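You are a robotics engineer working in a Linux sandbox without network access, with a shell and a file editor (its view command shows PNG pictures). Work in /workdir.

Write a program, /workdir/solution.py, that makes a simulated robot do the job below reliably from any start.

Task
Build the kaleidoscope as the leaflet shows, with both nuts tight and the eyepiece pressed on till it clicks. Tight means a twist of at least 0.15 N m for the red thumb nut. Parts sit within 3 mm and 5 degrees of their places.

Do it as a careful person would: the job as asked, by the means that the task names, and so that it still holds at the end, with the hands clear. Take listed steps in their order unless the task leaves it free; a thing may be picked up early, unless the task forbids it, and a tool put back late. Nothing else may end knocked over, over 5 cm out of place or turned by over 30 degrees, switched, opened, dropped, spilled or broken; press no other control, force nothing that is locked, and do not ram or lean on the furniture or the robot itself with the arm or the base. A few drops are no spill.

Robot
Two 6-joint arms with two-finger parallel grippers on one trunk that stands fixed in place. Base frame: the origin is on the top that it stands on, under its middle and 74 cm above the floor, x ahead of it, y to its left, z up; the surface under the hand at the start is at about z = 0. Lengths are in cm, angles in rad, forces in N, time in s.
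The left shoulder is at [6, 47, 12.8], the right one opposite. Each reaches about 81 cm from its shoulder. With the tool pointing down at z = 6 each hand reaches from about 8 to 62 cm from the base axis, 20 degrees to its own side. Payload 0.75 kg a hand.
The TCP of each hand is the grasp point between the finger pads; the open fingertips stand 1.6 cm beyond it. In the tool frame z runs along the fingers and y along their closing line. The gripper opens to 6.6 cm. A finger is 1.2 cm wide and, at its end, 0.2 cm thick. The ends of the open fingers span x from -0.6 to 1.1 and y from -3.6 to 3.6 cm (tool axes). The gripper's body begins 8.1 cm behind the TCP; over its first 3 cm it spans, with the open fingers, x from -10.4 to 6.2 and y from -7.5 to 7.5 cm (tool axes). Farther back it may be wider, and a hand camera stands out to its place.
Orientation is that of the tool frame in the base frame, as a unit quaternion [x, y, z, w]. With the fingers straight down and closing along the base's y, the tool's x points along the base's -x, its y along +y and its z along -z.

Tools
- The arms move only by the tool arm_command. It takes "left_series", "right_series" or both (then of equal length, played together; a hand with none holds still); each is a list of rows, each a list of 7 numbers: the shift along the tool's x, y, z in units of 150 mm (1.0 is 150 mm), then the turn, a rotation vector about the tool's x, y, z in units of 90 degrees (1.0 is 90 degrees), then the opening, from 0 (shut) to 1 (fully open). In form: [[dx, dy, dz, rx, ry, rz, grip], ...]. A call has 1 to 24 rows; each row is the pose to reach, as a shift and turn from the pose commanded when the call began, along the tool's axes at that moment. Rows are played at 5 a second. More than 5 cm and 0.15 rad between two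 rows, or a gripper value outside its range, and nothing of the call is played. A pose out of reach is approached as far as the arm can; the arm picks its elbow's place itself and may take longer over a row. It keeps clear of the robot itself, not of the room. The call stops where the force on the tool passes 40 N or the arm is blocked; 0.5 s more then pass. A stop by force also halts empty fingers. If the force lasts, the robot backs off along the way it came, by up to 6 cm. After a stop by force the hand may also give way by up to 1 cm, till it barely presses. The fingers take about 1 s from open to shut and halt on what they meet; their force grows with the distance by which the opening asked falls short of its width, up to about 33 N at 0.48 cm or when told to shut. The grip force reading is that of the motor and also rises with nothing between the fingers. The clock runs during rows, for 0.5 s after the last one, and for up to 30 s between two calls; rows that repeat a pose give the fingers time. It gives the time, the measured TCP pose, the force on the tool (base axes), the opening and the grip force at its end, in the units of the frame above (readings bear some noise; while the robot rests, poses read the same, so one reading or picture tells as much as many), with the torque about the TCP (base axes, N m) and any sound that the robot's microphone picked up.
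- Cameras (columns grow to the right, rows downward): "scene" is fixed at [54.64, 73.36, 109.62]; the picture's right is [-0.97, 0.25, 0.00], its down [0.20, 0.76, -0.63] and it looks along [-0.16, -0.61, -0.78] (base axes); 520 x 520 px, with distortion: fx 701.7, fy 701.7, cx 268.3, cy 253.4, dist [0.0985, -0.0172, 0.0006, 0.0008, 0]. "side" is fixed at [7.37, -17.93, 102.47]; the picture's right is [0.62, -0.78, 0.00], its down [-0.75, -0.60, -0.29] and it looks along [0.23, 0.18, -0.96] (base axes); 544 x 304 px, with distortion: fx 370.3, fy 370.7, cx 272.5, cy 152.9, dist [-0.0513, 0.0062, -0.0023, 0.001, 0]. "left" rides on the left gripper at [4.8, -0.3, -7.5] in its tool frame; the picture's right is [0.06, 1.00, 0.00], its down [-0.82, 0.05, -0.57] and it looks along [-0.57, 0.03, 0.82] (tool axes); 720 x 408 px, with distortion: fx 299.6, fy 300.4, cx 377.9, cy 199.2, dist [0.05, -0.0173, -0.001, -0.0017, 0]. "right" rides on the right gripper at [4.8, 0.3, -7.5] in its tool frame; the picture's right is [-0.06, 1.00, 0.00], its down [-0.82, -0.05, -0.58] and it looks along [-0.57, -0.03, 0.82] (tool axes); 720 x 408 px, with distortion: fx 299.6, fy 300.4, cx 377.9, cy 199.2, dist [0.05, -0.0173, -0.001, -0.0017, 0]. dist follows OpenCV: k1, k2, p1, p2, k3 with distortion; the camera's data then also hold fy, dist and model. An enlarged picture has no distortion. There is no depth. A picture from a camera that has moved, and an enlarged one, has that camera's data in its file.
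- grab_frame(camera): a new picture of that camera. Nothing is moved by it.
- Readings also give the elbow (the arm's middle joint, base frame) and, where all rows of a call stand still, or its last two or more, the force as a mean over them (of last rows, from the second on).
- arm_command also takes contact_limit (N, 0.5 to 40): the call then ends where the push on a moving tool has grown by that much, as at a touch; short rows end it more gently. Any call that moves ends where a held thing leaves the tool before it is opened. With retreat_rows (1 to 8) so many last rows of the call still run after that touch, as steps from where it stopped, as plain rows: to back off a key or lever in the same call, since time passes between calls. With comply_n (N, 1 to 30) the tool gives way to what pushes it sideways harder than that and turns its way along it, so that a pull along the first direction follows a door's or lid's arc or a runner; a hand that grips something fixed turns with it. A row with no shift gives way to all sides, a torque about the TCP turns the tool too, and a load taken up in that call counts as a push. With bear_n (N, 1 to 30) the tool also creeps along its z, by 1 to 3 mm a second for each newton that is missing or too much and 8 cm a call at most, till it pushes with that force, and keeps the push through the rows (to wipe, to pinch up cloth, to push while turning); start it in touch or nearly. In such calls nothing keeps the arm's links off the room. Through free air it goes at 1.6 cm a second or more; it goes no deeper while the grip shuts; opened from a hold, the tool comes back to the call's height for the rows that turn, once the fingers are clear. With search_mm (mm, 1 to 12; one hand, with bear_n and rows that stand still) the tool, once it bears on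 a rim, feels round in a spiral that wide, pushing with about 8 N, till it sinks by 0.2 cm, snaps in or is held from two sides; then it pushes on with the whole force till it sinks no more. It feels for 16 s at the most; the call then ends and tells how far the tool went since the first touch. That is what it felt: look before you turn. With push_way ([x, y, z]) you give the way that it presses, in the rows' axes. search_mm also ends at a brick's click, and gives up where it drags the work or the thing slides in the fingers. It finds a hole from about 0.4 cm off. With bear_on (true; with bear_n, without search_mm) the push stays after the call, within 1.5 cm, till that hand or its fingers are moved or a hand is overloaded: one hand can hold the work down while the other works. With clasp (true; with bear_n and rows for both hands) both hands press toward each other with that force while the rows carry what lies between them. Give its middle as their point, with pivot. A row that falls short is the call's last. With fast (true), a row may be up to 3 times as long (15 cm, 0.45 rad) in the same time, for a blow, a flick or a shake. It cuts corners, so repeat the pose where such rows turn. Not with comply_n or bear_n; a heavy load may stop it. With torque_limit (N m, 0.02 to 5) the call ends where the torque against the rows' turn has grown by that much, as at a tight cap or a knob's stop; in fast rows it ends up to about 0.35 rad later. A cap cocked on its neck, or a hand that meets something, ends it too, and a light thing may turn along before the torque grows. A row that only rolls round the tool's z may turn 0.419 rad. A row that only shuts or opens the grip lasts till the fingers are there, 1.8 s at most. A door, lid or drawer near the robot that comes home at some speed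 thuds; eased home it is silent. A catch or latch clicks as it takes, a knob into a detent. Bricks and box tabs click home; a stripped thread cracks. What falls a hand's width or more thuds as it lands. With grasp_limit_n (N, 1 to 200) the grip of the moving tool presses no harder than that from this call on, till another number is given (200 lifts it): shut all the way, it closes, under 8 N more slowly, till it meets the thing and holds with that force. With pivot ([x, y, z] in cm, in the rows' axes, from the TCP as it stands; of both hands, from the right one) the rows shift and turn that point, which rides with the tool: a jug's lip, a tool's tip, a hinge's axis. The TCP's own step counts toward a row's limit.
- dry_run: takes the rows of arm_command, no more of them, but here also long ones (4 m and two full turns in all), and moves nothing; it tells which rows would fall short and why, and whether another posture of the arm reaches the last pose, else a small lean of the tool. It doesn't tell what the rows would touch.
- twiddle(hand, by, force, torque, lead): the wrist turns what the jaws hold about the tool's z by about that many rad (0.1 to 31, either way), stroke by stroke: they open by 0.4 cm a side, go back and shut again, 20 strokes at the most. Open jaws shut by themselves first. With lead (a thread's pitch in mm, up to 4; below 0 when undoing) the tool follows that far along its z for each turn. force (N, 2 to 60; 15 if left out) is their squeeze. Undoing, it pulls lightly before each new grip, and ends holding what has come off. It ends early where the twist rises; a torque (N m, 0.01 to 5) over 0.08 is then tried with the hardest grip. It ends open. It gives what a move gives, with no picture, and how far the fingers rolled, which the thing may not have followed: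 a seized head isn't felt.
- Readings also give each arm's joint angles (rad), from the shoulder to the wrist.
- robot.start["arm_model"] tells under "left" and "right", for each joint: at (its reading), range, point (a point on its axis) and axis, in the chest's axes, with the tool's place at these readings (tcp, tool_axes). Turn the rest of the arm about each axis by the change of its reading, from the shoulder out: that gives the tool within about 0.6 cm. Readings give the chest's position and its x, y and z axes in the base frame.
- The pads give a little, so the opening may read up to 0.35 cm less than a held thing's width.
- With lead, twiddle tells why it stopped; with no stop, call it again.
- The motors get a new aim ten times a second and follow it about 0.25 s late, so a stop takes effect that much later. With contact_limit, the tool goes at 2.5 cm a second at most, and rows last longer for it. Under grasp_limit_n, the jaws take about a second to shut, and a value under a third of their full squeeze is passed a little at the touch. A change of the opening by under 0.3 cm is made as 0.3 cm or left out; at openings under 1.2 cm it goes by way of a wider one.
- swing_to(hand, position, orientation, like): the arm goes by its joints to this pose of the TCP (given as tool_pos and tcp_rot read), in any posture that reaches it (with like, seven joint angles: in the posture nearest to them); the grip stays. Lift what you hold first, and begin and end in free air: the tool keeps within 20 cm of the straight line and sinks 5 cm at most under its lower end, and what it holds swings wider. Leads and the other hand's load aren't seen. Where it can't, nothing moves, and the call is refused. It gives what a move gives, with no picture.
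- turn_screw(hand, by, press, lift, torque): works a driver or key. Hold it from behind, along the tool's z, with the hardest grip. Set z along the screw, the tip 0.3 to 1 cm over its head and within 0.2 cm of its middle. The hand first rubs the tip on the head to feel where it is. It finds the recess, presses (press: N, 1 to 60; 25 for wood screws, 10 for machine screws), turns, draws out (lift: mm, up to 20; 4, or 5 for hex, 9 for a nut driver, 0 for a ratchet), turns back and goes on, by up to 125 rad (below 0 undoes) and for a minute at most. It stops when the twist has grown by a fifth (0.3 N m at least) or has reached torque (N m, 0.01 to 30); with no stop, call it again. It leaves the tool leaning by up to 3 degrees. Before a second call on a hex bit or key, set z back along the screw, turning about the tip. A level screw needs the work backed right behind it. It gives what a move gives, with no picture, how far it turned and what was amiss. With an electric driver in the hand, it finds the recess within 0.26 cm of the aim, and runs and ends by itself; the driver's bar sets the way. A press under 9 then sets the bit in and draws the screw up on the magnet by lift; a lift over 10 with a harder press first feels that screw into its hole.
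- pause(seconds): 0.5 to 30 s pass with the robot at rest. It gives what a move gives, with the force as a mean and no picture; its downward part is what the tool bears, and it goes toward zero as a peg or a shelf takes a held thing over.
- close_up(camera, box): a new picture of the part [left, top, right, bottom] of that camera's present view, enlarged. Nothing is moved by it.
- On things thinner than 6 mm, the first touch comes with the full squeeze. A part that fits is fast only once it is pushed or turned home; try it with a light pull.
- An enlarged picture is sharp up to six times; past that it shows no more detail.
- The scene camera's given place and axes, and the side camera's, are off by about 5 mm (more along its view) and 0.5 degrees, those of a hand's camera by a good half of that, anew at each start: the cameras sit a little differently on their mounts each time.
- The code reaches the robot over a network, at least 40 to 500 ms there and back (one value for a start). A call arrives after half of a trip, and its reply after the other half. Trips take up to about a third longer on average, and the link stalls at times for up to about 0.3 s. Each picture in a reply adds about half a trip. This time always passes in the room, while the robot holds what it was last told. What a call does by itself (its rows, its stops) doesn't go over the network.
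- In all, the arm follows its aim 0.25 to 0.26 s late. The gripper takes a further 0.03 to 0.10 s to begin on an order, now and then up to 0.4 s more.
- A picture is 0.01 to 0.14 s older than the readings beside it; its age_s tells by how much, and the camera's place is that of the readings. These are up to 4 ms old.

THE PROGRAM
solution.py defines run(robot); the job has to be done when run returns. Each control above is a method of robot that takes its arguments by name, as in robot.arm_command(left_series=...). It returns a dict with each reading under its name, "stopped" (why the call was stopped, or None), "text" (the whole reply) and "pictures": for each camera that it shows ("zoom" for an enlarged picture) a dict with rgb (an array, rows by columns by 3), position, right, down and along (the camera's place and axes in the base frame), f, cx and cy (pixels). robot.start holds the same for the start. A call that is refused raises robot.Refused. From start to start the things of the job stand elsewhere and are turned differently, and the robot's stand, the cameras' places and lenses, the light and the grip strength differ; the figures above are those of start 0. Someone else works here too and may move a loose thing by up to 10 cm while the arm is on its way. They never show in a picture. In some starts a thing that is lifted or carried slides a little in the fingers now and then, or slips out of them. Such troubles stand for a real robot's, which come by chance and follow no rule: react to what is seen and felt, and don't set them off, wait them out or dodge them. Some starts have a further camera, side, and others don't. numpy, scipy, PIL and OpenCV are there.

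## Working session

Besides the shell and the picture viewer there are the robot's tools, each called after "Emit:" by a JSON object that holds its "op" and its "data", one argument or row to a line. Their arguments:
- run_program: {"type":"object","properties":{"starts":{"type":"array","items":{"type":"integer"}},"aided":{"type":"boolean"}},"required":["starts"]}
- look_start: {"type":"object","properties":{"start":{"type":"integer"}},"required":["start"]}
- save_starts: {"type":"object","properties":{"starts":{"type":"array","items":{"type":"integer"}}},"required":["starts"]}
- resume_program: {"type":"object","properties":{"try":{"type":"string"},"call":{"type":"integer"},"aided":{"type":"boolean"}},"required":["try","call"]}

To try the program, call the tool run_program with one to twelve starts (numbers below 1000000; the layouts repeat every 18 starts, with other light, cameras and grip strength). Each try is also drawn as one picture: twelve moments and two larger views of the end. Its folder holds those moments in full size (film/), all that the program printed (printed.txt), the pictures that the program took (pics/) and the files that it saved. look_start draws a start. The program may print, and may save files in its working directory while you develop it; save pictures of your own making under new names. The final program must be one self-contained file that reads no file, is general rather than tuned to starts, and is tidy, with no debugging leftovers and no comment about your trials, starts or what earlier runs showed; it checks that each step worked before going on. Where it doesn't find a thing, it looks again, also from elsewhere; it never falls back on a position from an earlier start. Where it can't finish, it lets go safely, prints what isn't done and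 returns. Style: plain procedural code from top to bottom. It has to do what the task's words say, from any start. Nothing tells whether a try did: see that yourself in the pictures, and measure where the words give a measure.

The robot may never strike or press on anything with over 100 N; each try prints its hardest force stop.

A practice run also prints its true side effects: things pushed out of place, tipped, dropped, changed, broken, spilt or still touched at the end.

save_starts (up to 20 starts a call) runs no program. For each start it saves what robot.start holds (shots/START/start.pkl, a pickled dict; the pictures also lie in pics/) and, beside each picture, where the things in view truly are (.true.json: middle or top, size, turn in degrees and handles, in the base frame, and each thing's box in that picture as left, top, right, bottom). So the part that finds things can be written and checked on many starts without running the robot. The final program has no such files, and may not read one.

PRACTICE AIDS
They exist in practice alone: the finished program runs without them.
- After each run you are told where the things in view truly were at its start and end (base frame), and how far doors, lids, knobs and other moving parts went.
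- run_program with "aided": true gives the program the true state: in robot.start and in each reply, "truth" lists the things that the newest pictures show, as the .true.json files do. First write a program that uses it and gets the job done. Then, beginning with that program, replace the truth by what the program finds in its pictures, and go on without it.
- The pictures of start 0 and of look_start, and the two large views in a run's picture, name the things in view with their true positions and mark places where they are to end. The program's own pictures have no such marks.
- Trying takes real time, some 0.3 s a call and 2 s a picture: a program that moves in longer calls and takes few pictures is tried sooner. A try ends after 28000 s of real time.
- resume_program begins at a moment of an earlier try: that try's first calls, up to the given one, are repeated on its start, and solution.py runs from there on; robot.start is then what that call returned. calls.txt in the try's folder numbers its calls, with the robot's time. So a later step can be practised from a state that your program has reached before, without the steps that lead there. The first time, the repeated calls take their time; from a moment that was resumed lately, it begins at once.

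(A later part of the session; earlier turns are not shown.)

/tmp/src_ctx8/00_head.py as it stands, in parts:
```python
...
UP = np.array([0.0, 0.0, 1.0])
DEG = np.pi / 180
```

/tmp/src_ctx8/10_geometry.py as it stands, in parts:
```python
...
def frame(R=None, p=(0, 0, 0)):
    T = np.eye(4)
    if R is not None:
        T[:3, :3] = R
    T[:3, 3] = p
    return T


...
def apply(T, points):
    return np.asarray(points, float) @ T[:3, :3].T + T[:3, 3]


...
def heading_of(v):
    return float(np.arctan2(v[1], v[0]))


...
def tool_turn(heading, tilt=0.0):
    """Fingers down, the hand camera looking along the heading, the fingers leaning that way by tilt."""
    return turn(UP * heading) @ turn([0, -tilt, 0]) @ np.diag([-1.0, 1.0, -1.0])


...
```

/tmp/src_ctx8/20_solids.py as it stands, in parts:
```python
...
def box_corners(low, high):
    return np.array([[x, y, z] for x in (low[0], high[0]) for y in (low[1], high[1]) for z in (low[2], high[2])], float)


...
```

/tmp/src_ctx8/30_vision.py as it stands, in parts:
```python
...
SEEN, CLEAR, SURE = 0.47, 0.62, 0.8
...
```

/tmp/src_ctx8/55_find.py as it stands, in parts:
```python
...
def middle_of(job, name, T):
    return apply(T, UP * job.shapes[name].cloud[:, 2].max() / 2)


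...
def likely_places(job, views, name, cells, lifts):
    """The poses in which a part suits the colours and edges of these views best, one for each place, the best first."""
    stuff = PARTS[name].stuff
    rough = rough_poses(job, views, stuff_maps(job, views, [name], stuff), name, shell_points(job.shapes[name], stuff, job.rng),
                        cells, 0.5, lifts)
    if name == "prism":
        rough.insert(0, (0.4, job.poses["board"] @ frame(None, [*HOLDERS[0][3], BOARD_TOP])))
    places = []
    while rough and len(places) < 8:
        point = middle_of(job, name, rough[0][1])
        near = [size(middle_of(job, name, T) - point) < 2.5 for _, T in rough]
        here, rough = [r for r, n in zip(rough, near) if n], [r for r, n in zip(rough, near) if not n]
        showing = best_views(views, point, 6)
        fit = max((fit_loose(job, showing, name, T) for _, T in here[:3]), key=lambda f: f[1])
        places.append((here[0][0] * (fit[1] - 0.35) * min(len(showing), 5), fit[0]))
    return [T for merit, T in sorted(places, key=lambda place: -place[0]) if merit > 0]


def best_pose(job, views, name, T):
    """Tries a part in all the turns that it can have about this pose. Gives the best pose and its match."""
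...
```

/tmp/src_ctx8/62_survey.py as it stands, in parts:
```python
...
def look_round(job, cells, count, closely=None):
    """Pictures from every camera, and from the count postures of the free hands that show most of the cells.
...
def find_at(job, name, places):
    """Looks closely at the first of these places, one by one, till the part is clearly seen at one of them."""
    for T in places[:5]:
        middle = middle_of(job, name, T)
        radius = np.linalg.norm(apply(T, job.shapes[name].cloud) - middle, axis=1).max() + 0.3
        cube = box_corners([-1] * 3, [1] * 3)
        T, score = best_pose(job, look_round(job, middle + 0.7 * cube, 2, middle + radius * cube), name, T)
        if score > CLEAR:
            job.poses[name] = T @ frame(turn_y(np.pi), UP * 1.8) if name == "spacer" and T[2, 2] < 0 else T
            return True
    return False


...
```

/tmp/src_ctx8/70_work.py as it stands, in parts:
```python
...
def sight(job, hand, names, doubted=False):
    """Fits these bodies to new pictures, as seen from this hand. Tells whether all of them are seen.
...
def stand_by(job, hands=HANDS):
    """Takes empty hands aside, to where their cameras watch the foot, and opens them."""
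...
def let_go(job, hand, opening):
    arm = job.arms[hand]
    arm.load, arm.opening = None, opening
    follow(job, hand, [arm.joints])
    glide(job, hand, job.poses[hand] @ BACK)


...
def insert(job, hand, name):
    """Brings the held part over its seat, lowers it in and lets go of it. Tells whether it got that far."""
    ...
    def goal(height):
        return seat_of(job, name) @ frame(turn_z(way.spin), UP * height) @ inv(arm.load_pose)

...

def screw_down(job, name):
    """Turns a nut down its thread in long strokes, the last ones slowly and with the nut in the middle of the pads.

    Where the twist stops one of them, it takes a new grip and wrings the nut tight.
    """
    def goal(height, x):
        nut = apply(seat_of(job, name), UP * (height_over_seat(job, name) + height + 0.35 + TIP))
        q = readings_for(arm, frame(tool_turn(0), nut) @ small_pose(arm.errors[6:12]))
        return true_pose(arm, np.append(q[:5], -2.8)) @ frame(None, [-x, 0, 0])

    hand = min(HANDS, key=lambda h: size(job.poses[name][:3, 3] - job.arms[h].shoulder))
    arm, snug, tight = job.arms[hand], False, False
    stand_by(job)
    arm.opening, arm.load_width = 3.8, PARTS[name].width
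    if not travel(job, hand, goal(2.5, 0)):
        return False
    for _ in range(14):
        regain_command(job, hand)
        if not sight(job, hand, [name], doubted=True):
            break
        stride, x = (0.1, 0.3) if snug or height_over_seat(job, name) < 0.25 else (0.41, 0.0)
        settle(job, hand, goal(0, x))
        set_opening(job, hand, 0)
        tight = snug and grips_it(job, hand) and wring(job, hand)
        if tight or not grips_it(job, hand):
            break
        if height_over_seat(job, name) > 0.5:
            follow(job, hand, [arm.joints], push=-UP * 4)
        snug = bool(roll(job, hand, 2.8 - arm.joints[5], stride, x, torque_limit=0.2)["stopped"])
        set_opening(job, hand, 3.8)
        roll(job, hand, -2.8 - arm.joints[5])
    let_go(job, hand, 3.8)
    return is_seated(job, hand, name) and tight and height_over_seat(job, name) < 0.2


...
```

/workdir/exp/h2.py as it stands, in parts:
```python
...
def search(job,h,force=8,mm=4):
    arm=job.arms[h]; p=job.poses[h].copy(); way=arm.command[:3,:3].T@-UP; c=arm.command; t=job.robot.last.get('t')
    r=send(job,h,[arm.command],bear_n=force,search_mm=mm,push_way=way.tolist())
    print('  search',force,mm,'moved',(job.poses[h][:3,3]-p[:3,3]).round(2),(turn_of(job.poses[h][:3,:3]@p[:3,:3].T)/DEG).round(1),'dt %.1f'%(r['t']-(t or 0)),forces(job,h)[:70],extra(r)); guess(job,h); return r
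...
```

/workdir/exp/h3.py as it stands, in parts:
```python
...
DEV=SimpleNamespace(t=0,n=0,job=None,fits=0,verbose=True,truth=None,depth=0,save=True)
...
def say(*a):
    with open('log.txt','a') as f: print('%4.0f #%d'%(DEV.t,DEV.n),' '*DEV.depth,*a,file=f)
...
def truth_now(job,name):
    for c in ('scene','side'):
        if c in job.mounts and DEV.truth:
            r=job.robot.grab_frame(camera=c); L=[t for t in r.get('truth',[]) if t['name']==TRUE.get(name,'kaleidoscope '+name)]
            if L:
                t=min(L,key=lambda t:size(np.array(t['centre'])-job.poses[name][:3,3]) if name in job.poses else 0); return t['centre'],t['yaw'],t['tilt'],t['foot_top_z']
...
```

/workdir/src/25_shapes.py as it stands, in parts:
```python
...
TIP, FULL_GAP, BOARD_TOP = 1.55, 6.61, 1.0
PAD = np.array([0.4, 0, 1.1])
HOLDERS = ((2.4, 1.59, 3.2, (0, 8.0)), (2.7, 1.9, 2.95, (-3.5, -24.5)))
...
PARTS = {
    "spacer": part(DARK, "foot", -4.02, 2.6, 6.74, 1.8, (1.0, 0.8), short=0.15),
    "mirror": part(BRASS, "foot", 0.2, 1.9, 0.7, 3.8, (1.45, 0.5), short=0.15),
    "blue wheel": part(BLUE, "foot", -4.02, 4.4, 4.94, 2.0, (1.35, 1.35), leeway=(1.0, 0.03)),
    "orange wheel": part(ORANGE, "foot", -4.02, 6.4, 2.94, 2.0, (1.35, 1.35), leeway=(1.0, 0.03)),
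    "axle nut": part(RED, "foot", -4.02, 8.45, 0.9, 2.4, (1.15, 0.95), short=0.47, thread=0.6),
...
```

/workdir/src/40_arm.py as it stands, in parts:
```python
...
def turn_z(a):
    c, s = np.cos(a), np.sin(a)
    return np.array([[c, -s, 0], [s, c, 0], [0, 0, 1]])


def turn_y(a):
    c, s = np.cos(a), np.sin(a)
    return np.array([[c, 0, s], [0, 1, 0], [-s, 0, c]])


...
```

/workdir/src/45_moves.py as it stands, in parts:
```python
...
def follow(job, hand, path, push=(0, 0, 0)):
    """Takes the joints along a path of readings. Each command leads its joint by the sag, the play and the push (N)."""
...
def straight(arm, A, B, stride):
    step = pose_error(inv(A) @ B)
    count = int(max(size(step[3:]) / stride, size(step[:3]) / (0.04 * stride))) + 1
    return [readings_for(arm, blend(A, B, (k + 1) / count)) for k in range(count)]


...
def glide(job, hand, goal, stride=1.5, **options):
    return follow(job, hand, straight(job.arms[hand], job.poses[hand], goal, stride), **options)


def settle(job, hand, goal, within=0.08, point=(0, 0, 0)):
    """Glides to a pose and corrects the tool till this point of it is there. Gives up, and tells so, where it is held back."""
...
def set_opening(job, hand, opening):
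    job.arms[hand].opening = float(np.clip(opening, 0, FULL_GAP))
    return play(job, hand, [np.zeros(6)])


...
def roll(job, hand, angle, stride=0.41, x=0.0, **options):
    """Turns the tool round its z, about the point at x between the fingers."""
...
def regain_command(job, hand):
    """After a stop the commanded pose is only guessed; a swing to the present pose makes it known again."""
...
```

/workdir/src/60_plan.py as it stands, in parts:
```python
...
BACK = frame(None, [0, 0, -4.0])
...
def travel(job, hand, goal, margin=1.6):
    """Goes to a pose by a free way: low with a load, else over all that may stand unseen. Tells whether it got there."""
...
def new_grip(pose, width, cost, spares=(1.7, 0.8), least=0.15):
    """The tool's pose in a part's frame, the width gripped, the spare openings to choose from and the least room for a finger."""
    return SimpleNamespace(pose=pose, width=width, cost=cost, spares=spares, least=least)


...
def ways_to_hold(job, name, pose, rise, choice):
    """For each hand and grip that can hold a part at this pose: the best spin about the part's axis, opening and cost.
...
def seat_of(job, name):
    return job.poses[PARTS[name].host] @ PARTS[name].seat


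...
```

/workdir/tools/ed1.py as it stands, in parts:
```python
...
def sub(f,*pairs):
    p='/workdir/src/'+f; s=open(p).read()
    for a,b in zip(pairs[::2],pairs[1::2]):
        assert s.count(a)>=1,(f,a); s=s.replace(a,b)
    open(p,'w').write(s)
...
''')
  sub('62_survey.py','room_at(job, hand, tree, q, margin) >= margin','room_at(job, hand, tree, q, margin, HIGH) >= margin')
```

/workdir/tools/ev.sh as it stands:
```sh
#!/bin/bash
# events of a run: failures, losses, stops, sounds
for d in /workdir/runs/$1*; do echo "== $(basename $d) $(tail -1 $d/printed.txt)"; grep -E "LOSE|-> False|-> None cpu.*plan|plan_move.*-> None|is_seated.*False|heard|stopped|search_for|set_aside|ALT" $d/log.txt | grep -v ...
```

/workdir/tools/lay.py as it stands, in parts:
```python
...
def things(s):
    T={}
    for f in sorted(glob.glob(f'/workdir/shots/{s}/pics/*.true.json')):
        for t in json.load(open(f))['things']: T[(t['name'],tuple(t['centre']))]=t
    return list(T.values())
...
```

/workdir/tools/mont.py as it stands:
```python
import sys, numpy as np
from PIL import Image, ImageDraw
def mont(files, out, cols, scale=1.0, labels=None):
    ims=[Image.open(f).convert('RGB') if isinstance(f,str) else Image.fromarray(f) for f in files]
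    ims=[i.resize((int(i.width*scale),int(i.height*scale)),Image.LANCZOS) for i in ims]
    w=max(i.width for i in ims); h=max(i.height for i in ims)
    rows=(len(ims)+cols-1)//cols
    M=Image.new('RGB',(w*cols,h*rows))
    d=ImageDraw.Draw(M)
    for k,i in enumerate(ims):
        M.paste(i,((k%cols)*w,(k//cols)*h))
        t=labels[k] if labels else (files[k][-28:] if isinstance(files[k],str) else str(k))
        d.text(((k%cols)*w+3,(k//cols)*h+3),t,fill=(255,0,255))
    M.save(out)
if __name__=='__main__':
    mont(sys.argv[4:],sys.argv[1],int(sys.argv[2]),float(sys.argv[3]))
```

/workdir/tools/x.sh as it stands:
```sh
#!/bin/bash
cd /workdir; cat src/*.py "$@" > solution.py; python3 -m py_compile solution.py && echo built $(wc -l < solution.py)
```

View /workdir/view/sv.png

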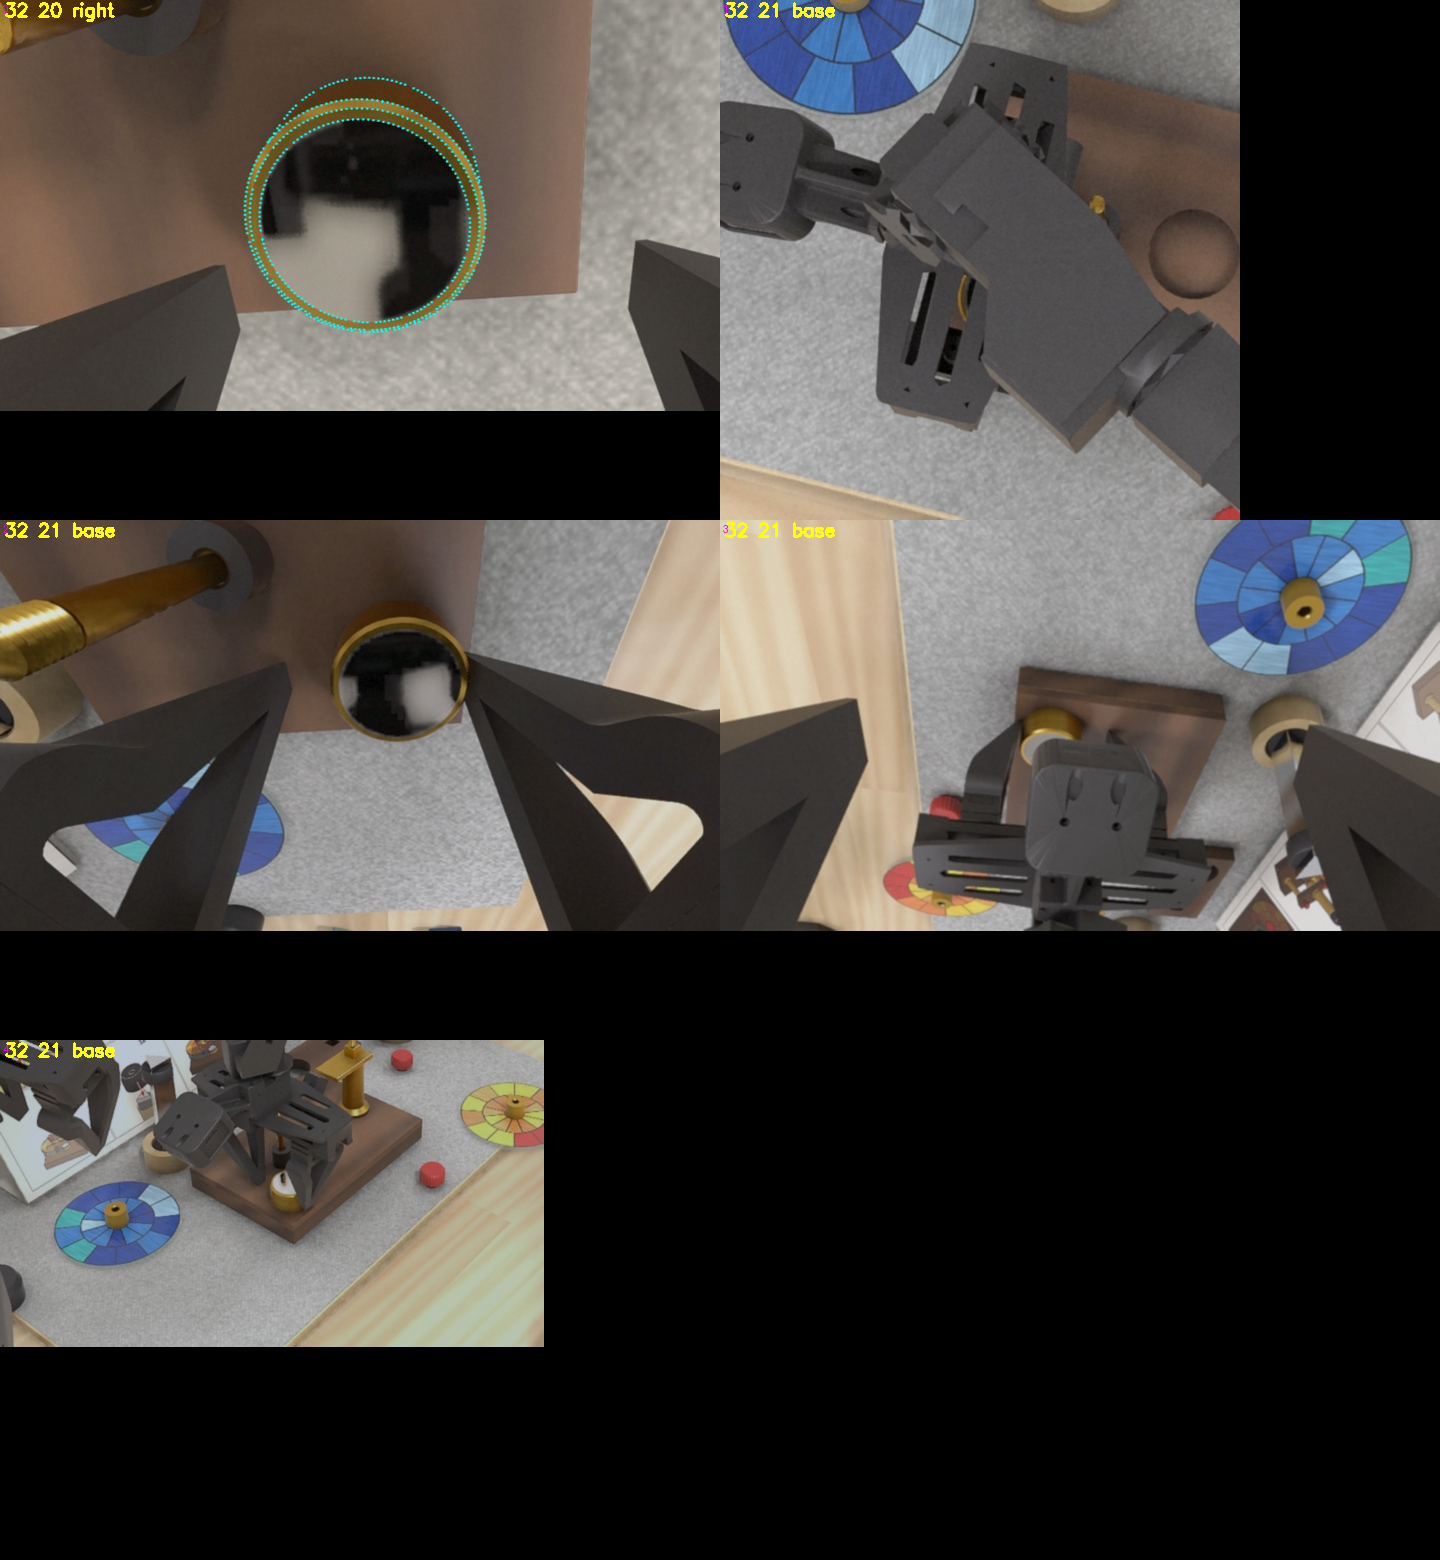

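```bash
cd /workdir && grep -n "CLEAR\b.*=\|SEEN.*=" src/30_vision.py; cat > tools/bp.py <<'EOF'
from dev import *
import re
from lay import things
TRUE={'spacer':'black spacer','mirror':'round mirror','blue wheel':'blue glass wheel','orange wheel':'orange glass wheel','arm':'wooden arm','tube':'brass tube','prism':'mirror prism','axle nut':'red thumb nut','post nut':'red thumb nut','eyepiece':'black eyepiece'}
G={};B={}
for pat in sys.argv[1:]:
  for r in sorted(glob.glob('/workdir/runs/'+pat+'*')):
    k=int(r.split('start')[1]); th=things(k%18)
    for l in open(r+'/log.txt'):
        if 'plan_move' in l: break
        m=re.search(r'best_pose ([a-z ]+) (\S+) \[(.*?)\]',l)
        if m:
            p=np.array(m[3].split(),float); ok=min(np.linalg.norm(p-t['centre']) for t in th if t['name']==TRUE[m[1]])<1.5
            (G if ok else B).setdefault(m[1],[]).append(float(m[2]))
for n in TRUE: print(n,'true',sorted(G.get(n,[]))[:7],'false',sorted(B.get(n,[]))[::-1][:6])
EOF
./py tools/bp.py 021 024 031
```

```text
5:SEEN, CLEAR, SURE = 0.47, 0.62, 0.8Traceback (most recent call last):
  File "/workdir/tools/bp.py", line 13, in <module>
    p=np.array(m[3].split(),float); ok=min(np.linalg.norm(p-t['centre']) for t in th if t['name']==TRUE[m[1]])<1.5
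      ^^
NameError: name 'np' is not defined
```

```bash
cd /workdir && sed -i 's/^import re/import re, numpy as np/' tools/bp.py && ./py tools/bp.py 021 024 031; cat tools/dev.py | cut -c1-220
```

```text
spacer true [0.71, 0.78, 0.79, 0.8, 0.8, 0.81, 0.81] false []
mirror true [0.62, 0.63, 0.68, 0.71, 0.71, 0.76, 0.76] false [0.5, 0.47, 0.42, 0.36, 0.31, 0.28]
blue wheel true [0.85, 0.86, 0.86, 0.86, 0.86, 0.86, 0.87] false []
orange wheel true [0.81, 0.82, 0.82, 0.84, 0.84, 0.84, 0.84] false []
arm true [0.79, 0.81, 0.82, 0.83, 0.84, 0.84, 0.84] false []
tube true [0.79, 0.8, 0.8, 0.8, 0.8, 0.81, 0.81] false []
prism true [0.67, 0.72, 0.73, 0.73, 0.73, 0.74, 0.74] false [0.48, 0.45, 0.4, 0.39, 0.38, 0.38]
axle nut true [0.64, 0.68, 0.69, 0.71, 0.71, 0.72, 0.73] false []
post nut true [0.63, 0.66, 0.67, 0.67, 0.68, 0.69, 0.7] false []
eyepiece true [0.66, 0.7, 0.71, 0.72, 0.73, 0.74, 0.75] false []
import sys,pickle,glob,json,time
sys.path.insert(0,'/workdir/tools')
from mont import mont
def load(g,*names):
    for n in names:
        for f in sorted(glob.glob(f'/workdir/src/{n}*.py')): exec(compile(open(f).read(),f,'exec'),g)
    import numpy as np, cv2
    np.set_printoptions(precision=3,suppress=True,linewidth=170)
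    def cam_of(p):
        R=np.stack([p['right'],p['down'],p['along']],1); u,_,vt=np.linalg.svd(R)
        return g['frame'](u@vt,p['position'])
    def draw(view,poses,shapes,names=None,fit=None,gamma=0.8,up=1):
        im=(255*(np.clip(view.image,0,255)/255)**gamma).astype(np.uint8)
        if up>1: im=cv2.resize(im,None,fx=up,fy=up,interpolation=cv2.INTER_CUBIC)
        for n in names or []:
            s=g['edge_samples'](view,n,poses,shapes,5)
            for p in s.pixels: cv2.circle(im,tuple(int(x) for x in np.round(((p+.5)*up-.5)*16)),10,(0,255,255),-1,cv2.LINE_AA,4)
        if fit:
            for s in fit.groups:
                if s.view is view:
                    px=g['project'](view,g['apply'](g['inv'](fit.poses[view.holder]@view.mount)@fit.poses[s.name],s.points))
                    for p,w in zip(px,s.support): cv2.circle(im,tuple(int(x) for x in np.round(((p+.5)*up-.5)*16)),12,(0,255,0) if w>.5 else (255,0,255),-1,cv2.LINE_AA,4)
        return im
    g.update(cam_of=cam_of,draw=draw)
def unpack(d):
    import numpy as np, cv2
    from types import SimpleNamespace
    v=SimpleNamespace(**d); v.image=cv2.imdecode(d['image'],1).astype(np.float32)
    v.image*=d.get('gain',1)
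    for sh,_ in v.blockers:
        if not hasattr(sh,'balls'):
            sh.balls=np.array([[*s.middle,s.radius] for s in sh.solids])
            for s in sh.solids: s.stuff=None
    return v
def survey(k,tag='round'):
    f=sorted(glob.glob('/workdir/runs/01[678]_start%d/d00?_%s.pkl'%(k,tag)))[0]
    d=pickle.load(open(f,'rb')); d['views']=[unpack(v) for v in d['views']]; return d
def closes(k,run='019'):
    for f in sorted(glob.glob('/workdir/runs/%s_start%d/d*_close.pkl'%(run,k))):
        d=pickle.load(open(f,'rb')); d['views']=[unpack(v) for v in d['views']]; d['file']=f.split('/')[-1][:4]; yield d
```

```bash
cd /workdir && grep -h "is_seated" runs/024_*/log.txt runs/031_*/log.txt | ./py -c "
import sys,re,collections
c=collections.Counter()
for l in sys.stdin:
    m=re.search(r'is_seated (.*?) (True|False).*truth \(\[.*?\], \S+, (\d+),',l)
    c[(m[1],m[2],m[3]) if m else 'none']+=1
print(sorted(c.items(),key=str))"
cat > /tmp/e.py <<'EOF'
from ed1 import sub
sub('55_find.py','''    if name == "prism":
        rough.insert(0, (0.4, job.poses["board"] @ frame(None, [*HOLDERS[0][3], BOARD_TOP])))
    places = []
''','''    places = [(np.inf, job.poses["board"] @ frame(None, [*HOLDERS[0][3], BOARD_TOP]))] if name == "prism" else []
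''')
sub('62_survey.py','''    """Looks closely at the first of these places, one by one, till the part is clearly seen at one of them."""
    for T in places[:5]:
        middle = middle_of(job, name, T)
        radius = np.linalg.norm(apply(T, job.shapes[name].cloud) - middle, axis=1).max() + 0.3
        cube = box_corners([-1] * 3, [1] * 3)
        T, score = best_pose(job, look_round(job, middle + 0.7 * cube, 2, middle + radius * cube), name, T)
        if score > CLEAR:
            job.poses[name] = T @ frame(turn_y(np.pi), UP * 1.8) if name == "spacer" and T[2, 2] < 0 else T
            return True
    return False
''','''    """Looks closely at the first of these places, in doubt from more sides, till the part is clearly seen at one of them."""
    cube = box_corners([-1] * 3, [1] * 3)
    for T in places[:5]:
        for count, needed in ((2, CLEAR + 0.02), (4, CLEAR), (5, CLEAR - 0.05)):
            middle = middle_of(job, name, T)
            radius = np.linalg.norm(apply(T, job.shapes[name].cloud) - middle, axis=1).max() + 0.3
            T, score = best_pose(job, look_round(job, middle + 0.7 * cube, count, middle + radius * cube), name, T)
            if score > needed:
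                job.poses[name] = T @ frame(turn_y(np.pi), UP * 1.8) if name == "spacer" and T[2, 2] < 0 else T
                return True
            if score < SEEN + 0.03:
                break
    return False
''')
sub('70_work.py','''def screw_down(job, name):
''','''def straighten_arm(job, hand):
    """The wooden arm has play on its peg. Fingers that shut on its free end bring that end over the mirror."""
    turns = [tool_turn(side * DEG, lean * DEG) for side, lean in product((0, 180), (0, -20, 20, -40, 40))]
    choice = [new_grip(frame(R, [-4, 0, 0.75] - R @ PAD), PARTS["arm"].width, 0, (1.4,)) for R in turns]
    ways = [way for key, way in ways_to_hold(job, "arm", seat_of(job, "arm"), 0, choice).items() if key[0] == hand]
    if ways:
        grip, job.arms[hand].opening = min(ways, key=lambda way: way.cost).grip.pose, FULL_GAP
        if travel(job, hand, job.poses["arm"] @ grip @ BACK) and sight(job, hand, ["arm"]):
            glide(job, hand, job.poses["arm"] @ grip)
            if settle(job, hand, seat_of(job, "arm") @ grip, 0.06):
                set_opening(job, hand, 0)
            let_go(job, hand, FULL_GAP)


def screw_down(job, name):
''','''    Where the twist stops one of them, it takes a new grip and wrings the nut tight.
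    """''','''    Till the nut is snug, the wooden arm under it is kept straight. Where the twist stops a stroke, the hand takes a new
    grip and wrings the nut tight.
    """''','''    arm, snug, tight = job.arms[hand], False, False
    stand_by(job)
    arm.opening, arm.load_width = 3.8, PARTS[name].width
    if not travel(job, hand, goal(2.5, 0)):
        return False
    for _ in range(14):
        regain_command(job, hand)
        if not sight(job, hand, [name], doubted=True):
            break
''','''    arm, under, snug, tight, away = job.arms[hand], ["arm"] * (name == "post nut"), False, False, True
    stand_by(job)
    for count in range(18):
        arm.opening, arm.load_width = 3.8, PARTS[name].width
        if away and not travel(job, hand, goal(2.5, 0)):
            return False
        regain_command(job, hand)
        if not sight(job, hand, under + [name], doubted=True):
            break
        away = under and not snug and count < 10 and abs(heading_of(job.seats["arm"][:3, 0])) > 1.3 * DEG
        if away:
            straighten_arm(job, hand)
            continue
''','''        set_opening(job, hand, 3.8)
        roll(job, hand, -2.8 - arm.joints[5])''','''        arm.opening = 3.8
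        follow(job, hand, [arm.joints])
        roll(job, hand, -2.8 - arm.joints[5])''')
EOF
cd tools && ../py /tmp/e.py; cd ..; sed -n '/^def screw_down/,/^def press_on/p' src/70_work.py
```

```text
[(('arm', 'True', '0'), 19), (('axle nut', 'True', '0'), 38), (('blue wheel', 'True', '0'), 19), (('eyepiece', 'True', '0'), 57), (('mirror', 'True', '0'), 19), (('orange wheel', 'True', '0'), 19), (('post nut', 'True', '0'), 38), (('prism', 'True', '0'), 19), (('spacer', 'True', '0'), 18), (('spacer', 'True', '180'), 1), (('tube', 'True', '0'), 19)]
def screw_down(job, name):
    """Turns a nut down its thread in long strokes, the last ones slowly and with the nut in the middle of the pads.

    Till the nut is snug, the wooden arm under it is kept straight. Where the twist stops a stroke, the hand takes a new
    grip and wrings the nut tight.
    """
    def goal(height, x):
        nut = apply(seat_of(job, name), UP * (height_over_seat(job, name) + height + 0.35 + TIP))
        q = readings_for(arm, frame(tool_turn(0), nut) @ small_pose(arm.errors[6:12]))
        return true_pose(arm, np.append(q[:5], -2.8)) @ frame(None, [-x, 0, 0])

    hand = min(HANDS, key=lambda h: size(job.poses[name][:3, 3] - job.arms[h].shoulder))
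    arm, under, snug, tight, away = job.arms[hand], ["arm"] * (name == "post nut"), False, False, True
    stand_by(job)
    for count in range(18):
        arm.opening, arm.load_width = 3.8, PARTS[name].width
        if away and not travel(job, hand, goal(2.5, 0)):
            return False
        regain_command(job, hand)
        if not sight(job, hand, under + [name], doubted=True):
            break
        away = under and not snug and count < 10 and abs(heading_of(job.seats["arm"][:3, 0])) > 1.3 * DEG
        if away:
            straighten_arm(job, hand)
            continue
        stride, x = (0.1, 0.3) if snug or height_over_seat(job, name) < 0.25 else (0.41, 0.0)
        settle(job, hand, goal(0, x))
        set_opening(job, hand, 0)
        tight = snug and grips_it(job, hand) and wring(job, hand)
        if tight or not grips_it(job, hand):
            break
        if height_over_seat(job, name) > 0.5:
            follow(job, hand, [arm.joints], push=-UP * 4)
        snug = bool(roll(job, hand, 2.8 - arm.joints[5], stride, x, torque_limit=0.2)["stopped"])
        arm.opening = 3.8
        follow(job, hand, [arm.joints])
        roll(job, hand, -2.8 - arm.joints[5])
    let_go(job, hand, 3.8)
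    return is_seated(job, hand, name) and tight and height_over_seat(job, name) < 0.2


def press_on(job, name):
```

```bash
cd /workdir && cat >> exp/h3.py <<'EOF'
def arm_truth(job):
    a,f=truth_now(job,'arm'),truth_now(job,'foot'); return a and f and (a[1]-f[1]+180)%360-180
_straighten=straighten_arm
def straighten_arm(job,hand):
    a=heading_of(job.seats['arm'][:3,0])/DEG; t=arm_truth(job); _straighten(job,hand); say('STRAIGHTEN',hand,'%.1f'%a,'truth',t,'->',arm_truth(job))
EOF
cat > exp/e34.py <<'EOF'

_sd=screw_down
def screw_down(job,name):
    if name=='post nut' and not getattr(DEV,'skewed',0):
        DEV.skewed=1; seat=PARTS['arm'].seat; a=(4 if int(job.poses['foot'][0,3]*10)%2 else -4)*DEG
        PARTS['arm'].seat=frame(None,[6.8,0,0])@frame(turn_z(a))@frame(None,[-6.8,0,0])@seat
        stand_by(job); straighten_arm(job,'right'); PARTS['arm'].seat=seat; stand_by(job)
    return _sd(job,name)
_ds=do_step
def do_step(job,name):
    if name=='tube': say('END arm',arm_truth(job)); return False
    return _ds(job,name)
EOF
tools/x.sh exp/h3.py exp/e34.py
```

```text
built 2100
```

Emit:
{"op": "run_program", "data": {
  "starts": [43,39,40,38],
  "aided": true
}}

```text
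start 43: the program ran to its end; ended at 1026 s after 616 calls; force stops 0; side effects: none; picture: runs/032_start43/film.png
truly, at the start (base frame, cm): kaleidoscope foot middle [29.9, -5.6, 6.8], turned 116.0 degrees; round mirror middle [48.8, 8.8, 2.0], turned 86.0 degrees; black spacer middle [46.8, 20.7, 1.9], turned -2.0 degrees; blue glass wheel middle [36.9, 13.4, 2.0], turned -5.0 degrees; orange glass wheel middle [31.4, -30.4, 2.0], turned 4.0 degrees; wooden arm middle [46.7, -17.0, 1.7], turned -90.0 degrees; brass tube middle [50.5, -46.3, 2.0], turned 1.0 degrees; mirror prism middle [47.3, 4.0, 6.9], turned -90.0 degrees; red thumb nut middle [37.3, 24.1, 1.9], turned -86.0 degrees; red thumb nut middle [25.3, 10.7, 1.9], turned 116.0 degrees; black eyepiece middle [27.2, 24.9, 2.2], turned 92.0 degrees; blue glass block middle [35.8, 32.7, 1.1], turned -100.0 degrees; blue glass block middle [27.5, 32.8, 1.1], turned 75.0 degrees; kaleidoscope board middle [47.2, -4.0, 1.6], turned -90.0 degrees; white glass block middle [44.8, 33.3, 1.1], turned -105.0 degrees; kaleidoscope leaflet middle [61.9, -4.1, 14.3], turned -90.0 degrees
truly, at the end (base frame, cm): kaleidoscope foot middle [29.4, -6.3, 6.8], turned 118.0 degrees; round mirror middle [29.3, -6.2, 3.9], turned -51.0 degrees; black spacer middle [31.3, -9.8, 4.5], turned -35.0 degrees; blue glass wheel middle [31.3, -9.8, 6.4], turned -22.0 degrees; orange glass wheel middle [31.3, -9.8, 8.4], turned 35.0 degrees; wooden arm middle [27.9, -3.5, 10.9], turned 118.0 degrees; brass tube middle [50.5, -46.3, 2.0], turned 1.0 degrees; mirror prism middle [47.3, 4.0, 6.9], turned -90.0 degrees; red thumb nut middle [26.2, -0.3, 12.5], turned -125.0 degrees; red thumb nut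 middle [31.3, -9.8, 10.4], turned 112.0 degrees; black eyepiece middle [27.2, 24.9, 2.2], turned 92.0 degrees; blue glass block middle [27.5, 32.8, 1.1], turned 75.0 degrees; blue glass block middle [35.8, 32.7, 1.1], turned -100.0 degrees; green glass block middle [27.2, 44.3, 1.1], turned -15.0 degrees; white glass block middle [44.8, 33.3, 1.1], turned -105.0 degrees; blue glass block middle [35.6, 43.5, 1.1], turned -30.0 degrees
Not done: tube, prism, eyepiece.

start 39: the program ran to its end; ended at 1100 s after 621 calls; force stops 0; side effects: none; picture: runs/032_start39/film.png
truly, at the start (base frame, cm): kaleidoscope foot middle [36.0, -9.6, 6.8], turned -90.0 degrees; round mirror middle [23.7, 19.4, 2.0], turned -46.0 degrees; black spacer middle [25.2, 13.8, 1.9], turned -113.0 degrees; blue glass wheel middle [38.6, 9.3, 2.0], turned -90.0 degrees; orange glass wheel middle [29.9, -28.6, 2.0], turned -90.0 degrees; wooden arm middle [47.1, -18.3, 1.7], turned 92.0 degrees; brass tube middle [36.2, -39.4, 6.4], turned 27.0 degrees; mirror prism middle [47.5, -1.7, 6.9], turned -90.0 degrees; red thumb nut middle [27.1, 8.0, 1.9], turned -136.0 degrees; red thumb nut middle [44.5, -34.2, 1.9], turned -148.0 degrees; black eyepiece middle [31.7, 19.1, 2.2], turned 170.0 degrees; kaleidoscope board middle [47.5, -9.7, 1.6], turned -90.0 degrees; blue glass block middle [35.8, 27.7, 1.1], turned -100.0 degrees; blue glass block middle [27.5, 27.8, 1.1], turned 75.0 degrees; white glass block middle [44.8, 28.3, 1.1], turned -105.0 degrees; kaleidoscope leaflet middle [62.2, -9.8, 14.3], turned -90.0 degrees
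truly, at the end (base frame, cm): kaleidoscope foot middle [35.5, -10.0, 6.8], turned -88.0 degrees; round mirror middle [35.5, -10.2, 3.9], turned 105.0 degrees; black spacer middle [35.4, -6.0, 4.5], turned -104.0 degrees; blue glass wheel middle [35.3, -6.0, 6.4], turned -103.0 degrees; orange glass wheel middle [35.3, -6.1, 8.4], turned -58.0 degrees; wooden arm middle [35.6, -13.3, 10.9], turned -88.0 degrees; brass tube middle [36.2, -39.4, 6.4], turned 27.0 degrees; mirror prism middle [47.5, -1.7, 6.9], turned -90.0 degrees; red thumb nut middle [35.3, -6.0, 10.4], turned -133.0 degrees; red thumb nut middle [35.8, -16.8, 12.5], turned -109.0 degrees; black eyepiece middle [31.7, 19.1, 2.2], turned 170.0 degrees; blue glass block middle [27.5, 27.8, 1.1], turned 75.0 degrees; blue glass block middle [35.8, 27.7, 1.1], turned -100.0 degrees; white glass block middle [44.8, 28.3, 1.1], turned -105.0 degrees; green glass block middle [27.2, 39.3, 1.1], turned -15.0 degrees; blue glass block middle [35.6, 38.5, 1.1], turned -30.0 degrees
Not done: tube, prism, eyepiece.

start 40: the program ran to its end; ended at 1152 s after 639 calls; force stops 0; side effects: none; picture: runs/032_start40/film.png
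truly, at the start (base frame, cm): kaleidoscope foot middle [36.0, 1.0, 6.8], turned -90.0 degrees; round mirror middle [27.5, 16.0, 2.0], turned -90.0 degrees; black spacer middle [24.8, 28.7, 1.9], turned 86.0 degrees; blue glass wheel middle [38.5, 20.0, 2.0], turned -90.0 degrees; orange glass wheel middle [29.8, -25.7, 2.0], turned 147.0 degrees; wooden arm middle [47.0, -12.0, 1.7], turned -90.0 degrees; brass tube middle [46.9, -2.4, 6.4], turned 84.0 degrees; mirror prism middle [47.5, 9.0, 6.9], turned -90.0 degrees; red thumb nut middle [20.4, -0.8, 1.2], turned -67.0 degrees; red thumb nut middle [21.0, 16.0, 1.2], turned 76.0 degrees; black eyepiece middle [56.4, 29.8, 2.2], turned 81.0 degrees; kaleidoscope board middle [47.5, 1.0, 1.6], turned -90.0 degrees; blue glass block middle [27.5, 37.8, 1.1], turned 75.0 degrees; blue glass block middle [35.8, 37.7, 1.1], turned -100.0 degrees; kaleidoscope leaflet middle [62.2, 1.0, 14.3], turned -90.0 degrees; white glass block middle [44.8, 38.3, 1.1], turned -105.0 degrees
truly, at the end (base frame, cm): kaleidoscope foot middle [35.1, 1.3, 6.8], turned -90.0 degrees; round mirror middle [35.1, 1.1, 3.9], turned -118.0 degrees; black spacer middle [35.1, 5.3, 4.5], turned 72.0 degrees; blue glass wheel middle [35.1, 5.3, 6.4], turned -105.0 degrees; orange glass wheel middle [35.1, 5.3, 8.4], turned -162.0 degrees; wooden arm middle [35.1, -1.8, 10.9], turned -90.0 degrees; brass tube middle [46.9, -2.4, 6.4], turned 84.0 degrees; mirror prism middle [47.5, 9.0, 6.9], turned -90.0 degrees; red thumb nut middle [35.1, -5.5, 12.5], turned 56.0 degrees; red thumb nut middle [35.1, 5.3, 10.4], turned -1.0 degrees; black eyepiece middle [56.4, 29.8, 2.2], turned 81.0 degrees; blue glass block middle [27.5, 37.8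, 1.1], turned 75.0 degrees; blue glass block middle [35.8, 37.7, 1.1], turned -100.0 degrees; white glass block middle [44.8, 38.3, 1.1], turned -105.0 degrees; green glass block middle [27.2, 49.3, 1.1], turned -15.0 degrees; blue glass block middle [35.6, 48.5, 1.1], turned -30.0 degrees
Not done: tube, prism, eyepiece.

start 38: the program ran to its end; ended at 1237 s after 627 calls; force stops 0; side effects: none; picture: runs/032_start38/film.png
truly, at the start (base frame, cm): kaleidoscope foot middle [35.8, -3.7, 6.8], turned -91.0 degrees; round mirror middle [21.3, 14.3, 1.5], turned -12.0 degrees; black spacer middle [29.7, 16.2, 1.9], turned 111.0 degrees; blue glass wheel middle [42.2, 14.6, 2.0], turned -164.0 degrees; orange glass wheel middle [26.2, -30.3, 2.0], turned -104.0 degrees; wooden arm middle [46.6, -16.9, 1.7], turned -91.0 degrees; brass tube middle [37.6, -24.8, 6.4], turned 108.0 degrees; mirror prism middle [47.4, 4.1, 6.9], turned -91.0 degrees; red thumb nut middle [29.1, 10.2, 1.9], turned -127.0 degrees; red thumb nut middle [19.8, 9.0, 1.2], turned 88.0 degrees; black eyepiece middle [23.0, 22.8, 2.2], turned 98.0 degrees; kaleidoscope board middle [47.3, -3.9, 1.6], turned -91.0 degrees; blue glass block middle [35.8, 32.7, 1.1], turned -100.0 degrees; blue glass block middle [27.5, 32.8, 1.1], turned 75.0 degrees; kaleidoscope leaflet middle [62.0, -4.1, 14.3], turned -91.0 degrees; white glass block middle [44.8, 33.3, 1.1], turned -105.0 degrees
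truly, at the end (base frame, cm): kaleidoscope foot middle [35.4, -3.8, 6.8], turned -93.0 degrees; round mirror middle [35.4, -4.0, 3.9], turned 91.0 degrees; blue glass wheel middle [35.6, 0.2, 6.4], turned -92.0 degrees; orange glass wheel middle [35.5, 0.2, 8.4], turned 28.0 degrees; wooden arm middle [35.2, -7.0, 10.9], turned -92.0 degrees; brass tube middle [37.6, -24.8, 6.4], turned 108.0 degrees; mirror prism middle [47.4, 4.1, 6.9], turned -91.0 degrees; red thumb nut middle [35.0, -10.6, 12.5], turned -126.0 degrees; red thumb nut middle [35.5, 0.2, 10.4], turned -124.0 degrees; black eyepiece middle [23.0, 22.8, 2.2], turned 98.0 degrees; blue glass block middle [27.5, 32.8, 1.1], turned 75.0 degrees; blue glass block middle [35.8, 32.7, 1.1], turned -100.0 degrees; white glass block middle [44.8, 33.3, 1.1], turned -105.0 degrees; green glass block middle [27.2, 44.3, 1.1], turned -15.0 degrees; blue glass block middle [35.6, 43.5, 1.1], turned -30.0 degrees; blue glass block middle [44.0, 43.2, 1.1], turned -80.0 degrees
Not done: tube, prism, eyepiece.
```

```bash
cd /workdir; grep STRAIGHTEN runs/032_*/log.txt; tools/ev.sh 032 | head -60; cat tools/x.sh; wc -l src/*.py
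```

```text
runs/032_start38/log.txt:1044 #519   STRAIGHTEN right -0.1 truth -1.0 -> -4.0
runs/032_start38/log.txt:1076 #538    STRAIGHTEN right -3.4 truth -4.0 -> 0.0
runs/032_start39/log.txt: 932 #510   STRAIGHTEN right 0.1 truth -1.0 -> 4.0
runs/032_start39/log.txt: 959 #528    STRAIGHTEN right 3.8 truth 4.0 -> -1.0
runs/032_start40/log.txt: 975 #533   STRAIGHTEN right -0.0 truth 0.0 -> 4.0
runs/032_start40/log.txt:1005 #552    STRAIGHTEN right 3.2 truth 4.0 -> 0.0
runs/032_start43/log.txt: 855 #500   STRAIGHTEN right 0.2 truth 0.0 -> -4.0
runs/032_start43/log.txt: 883 #519    STRAIGHTEN right -3.9 truth -4.0 -> 0.0
== 032_start38 Not done: tube, prism, eyepiece.
 856 #419 LOSE arm [ 46.45 -17.05 0.95] truth ([47.7, -10.3, 1.7], -89.0, 0, [1.0, 2.4])
 856 #419 pick_up arm right lean 0 cost 2.8 open 6.6 place None -> False
 903 #442 search_for arm -> True
== 032_start39 Not done: tube, prism, eyepiece.
== 032_start40 Not done: tube, prism, eyepiece.
 394 #196 LOSE mirror [27.51 15.68 1.09] truth ([25.4, 10.9, 2.0], -87.0, 0, [1.0, 2.9])
 394 #196 pick_up mirror left lean 0 cost 1.8 open 5.5 place None -> False
 451 #223 search_for mirror -> True
== 032_start43 Not done: tube, prism, eyepiece.
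#!/bin/bash
cd /workdir; cat src/*.py "$@" > solution.py; python3 -m py_compile solution.py && echo built $(wc -l < solution.py)
   19 src/00_head.py
   94 src/10_geometry.py
  127 src/20_solids.py
  161 src/25_shapes.py
  203 src/30_vision.py
  117 src/40_arm.py
  131 src/45_moves.py
  114 src/50_look.py
  174 src/55_find.py
  234 src/60_plan.py
  177 src/62_survey.py
  326 src/70_work.py
   81 src/80_run.py
 1958 total
```

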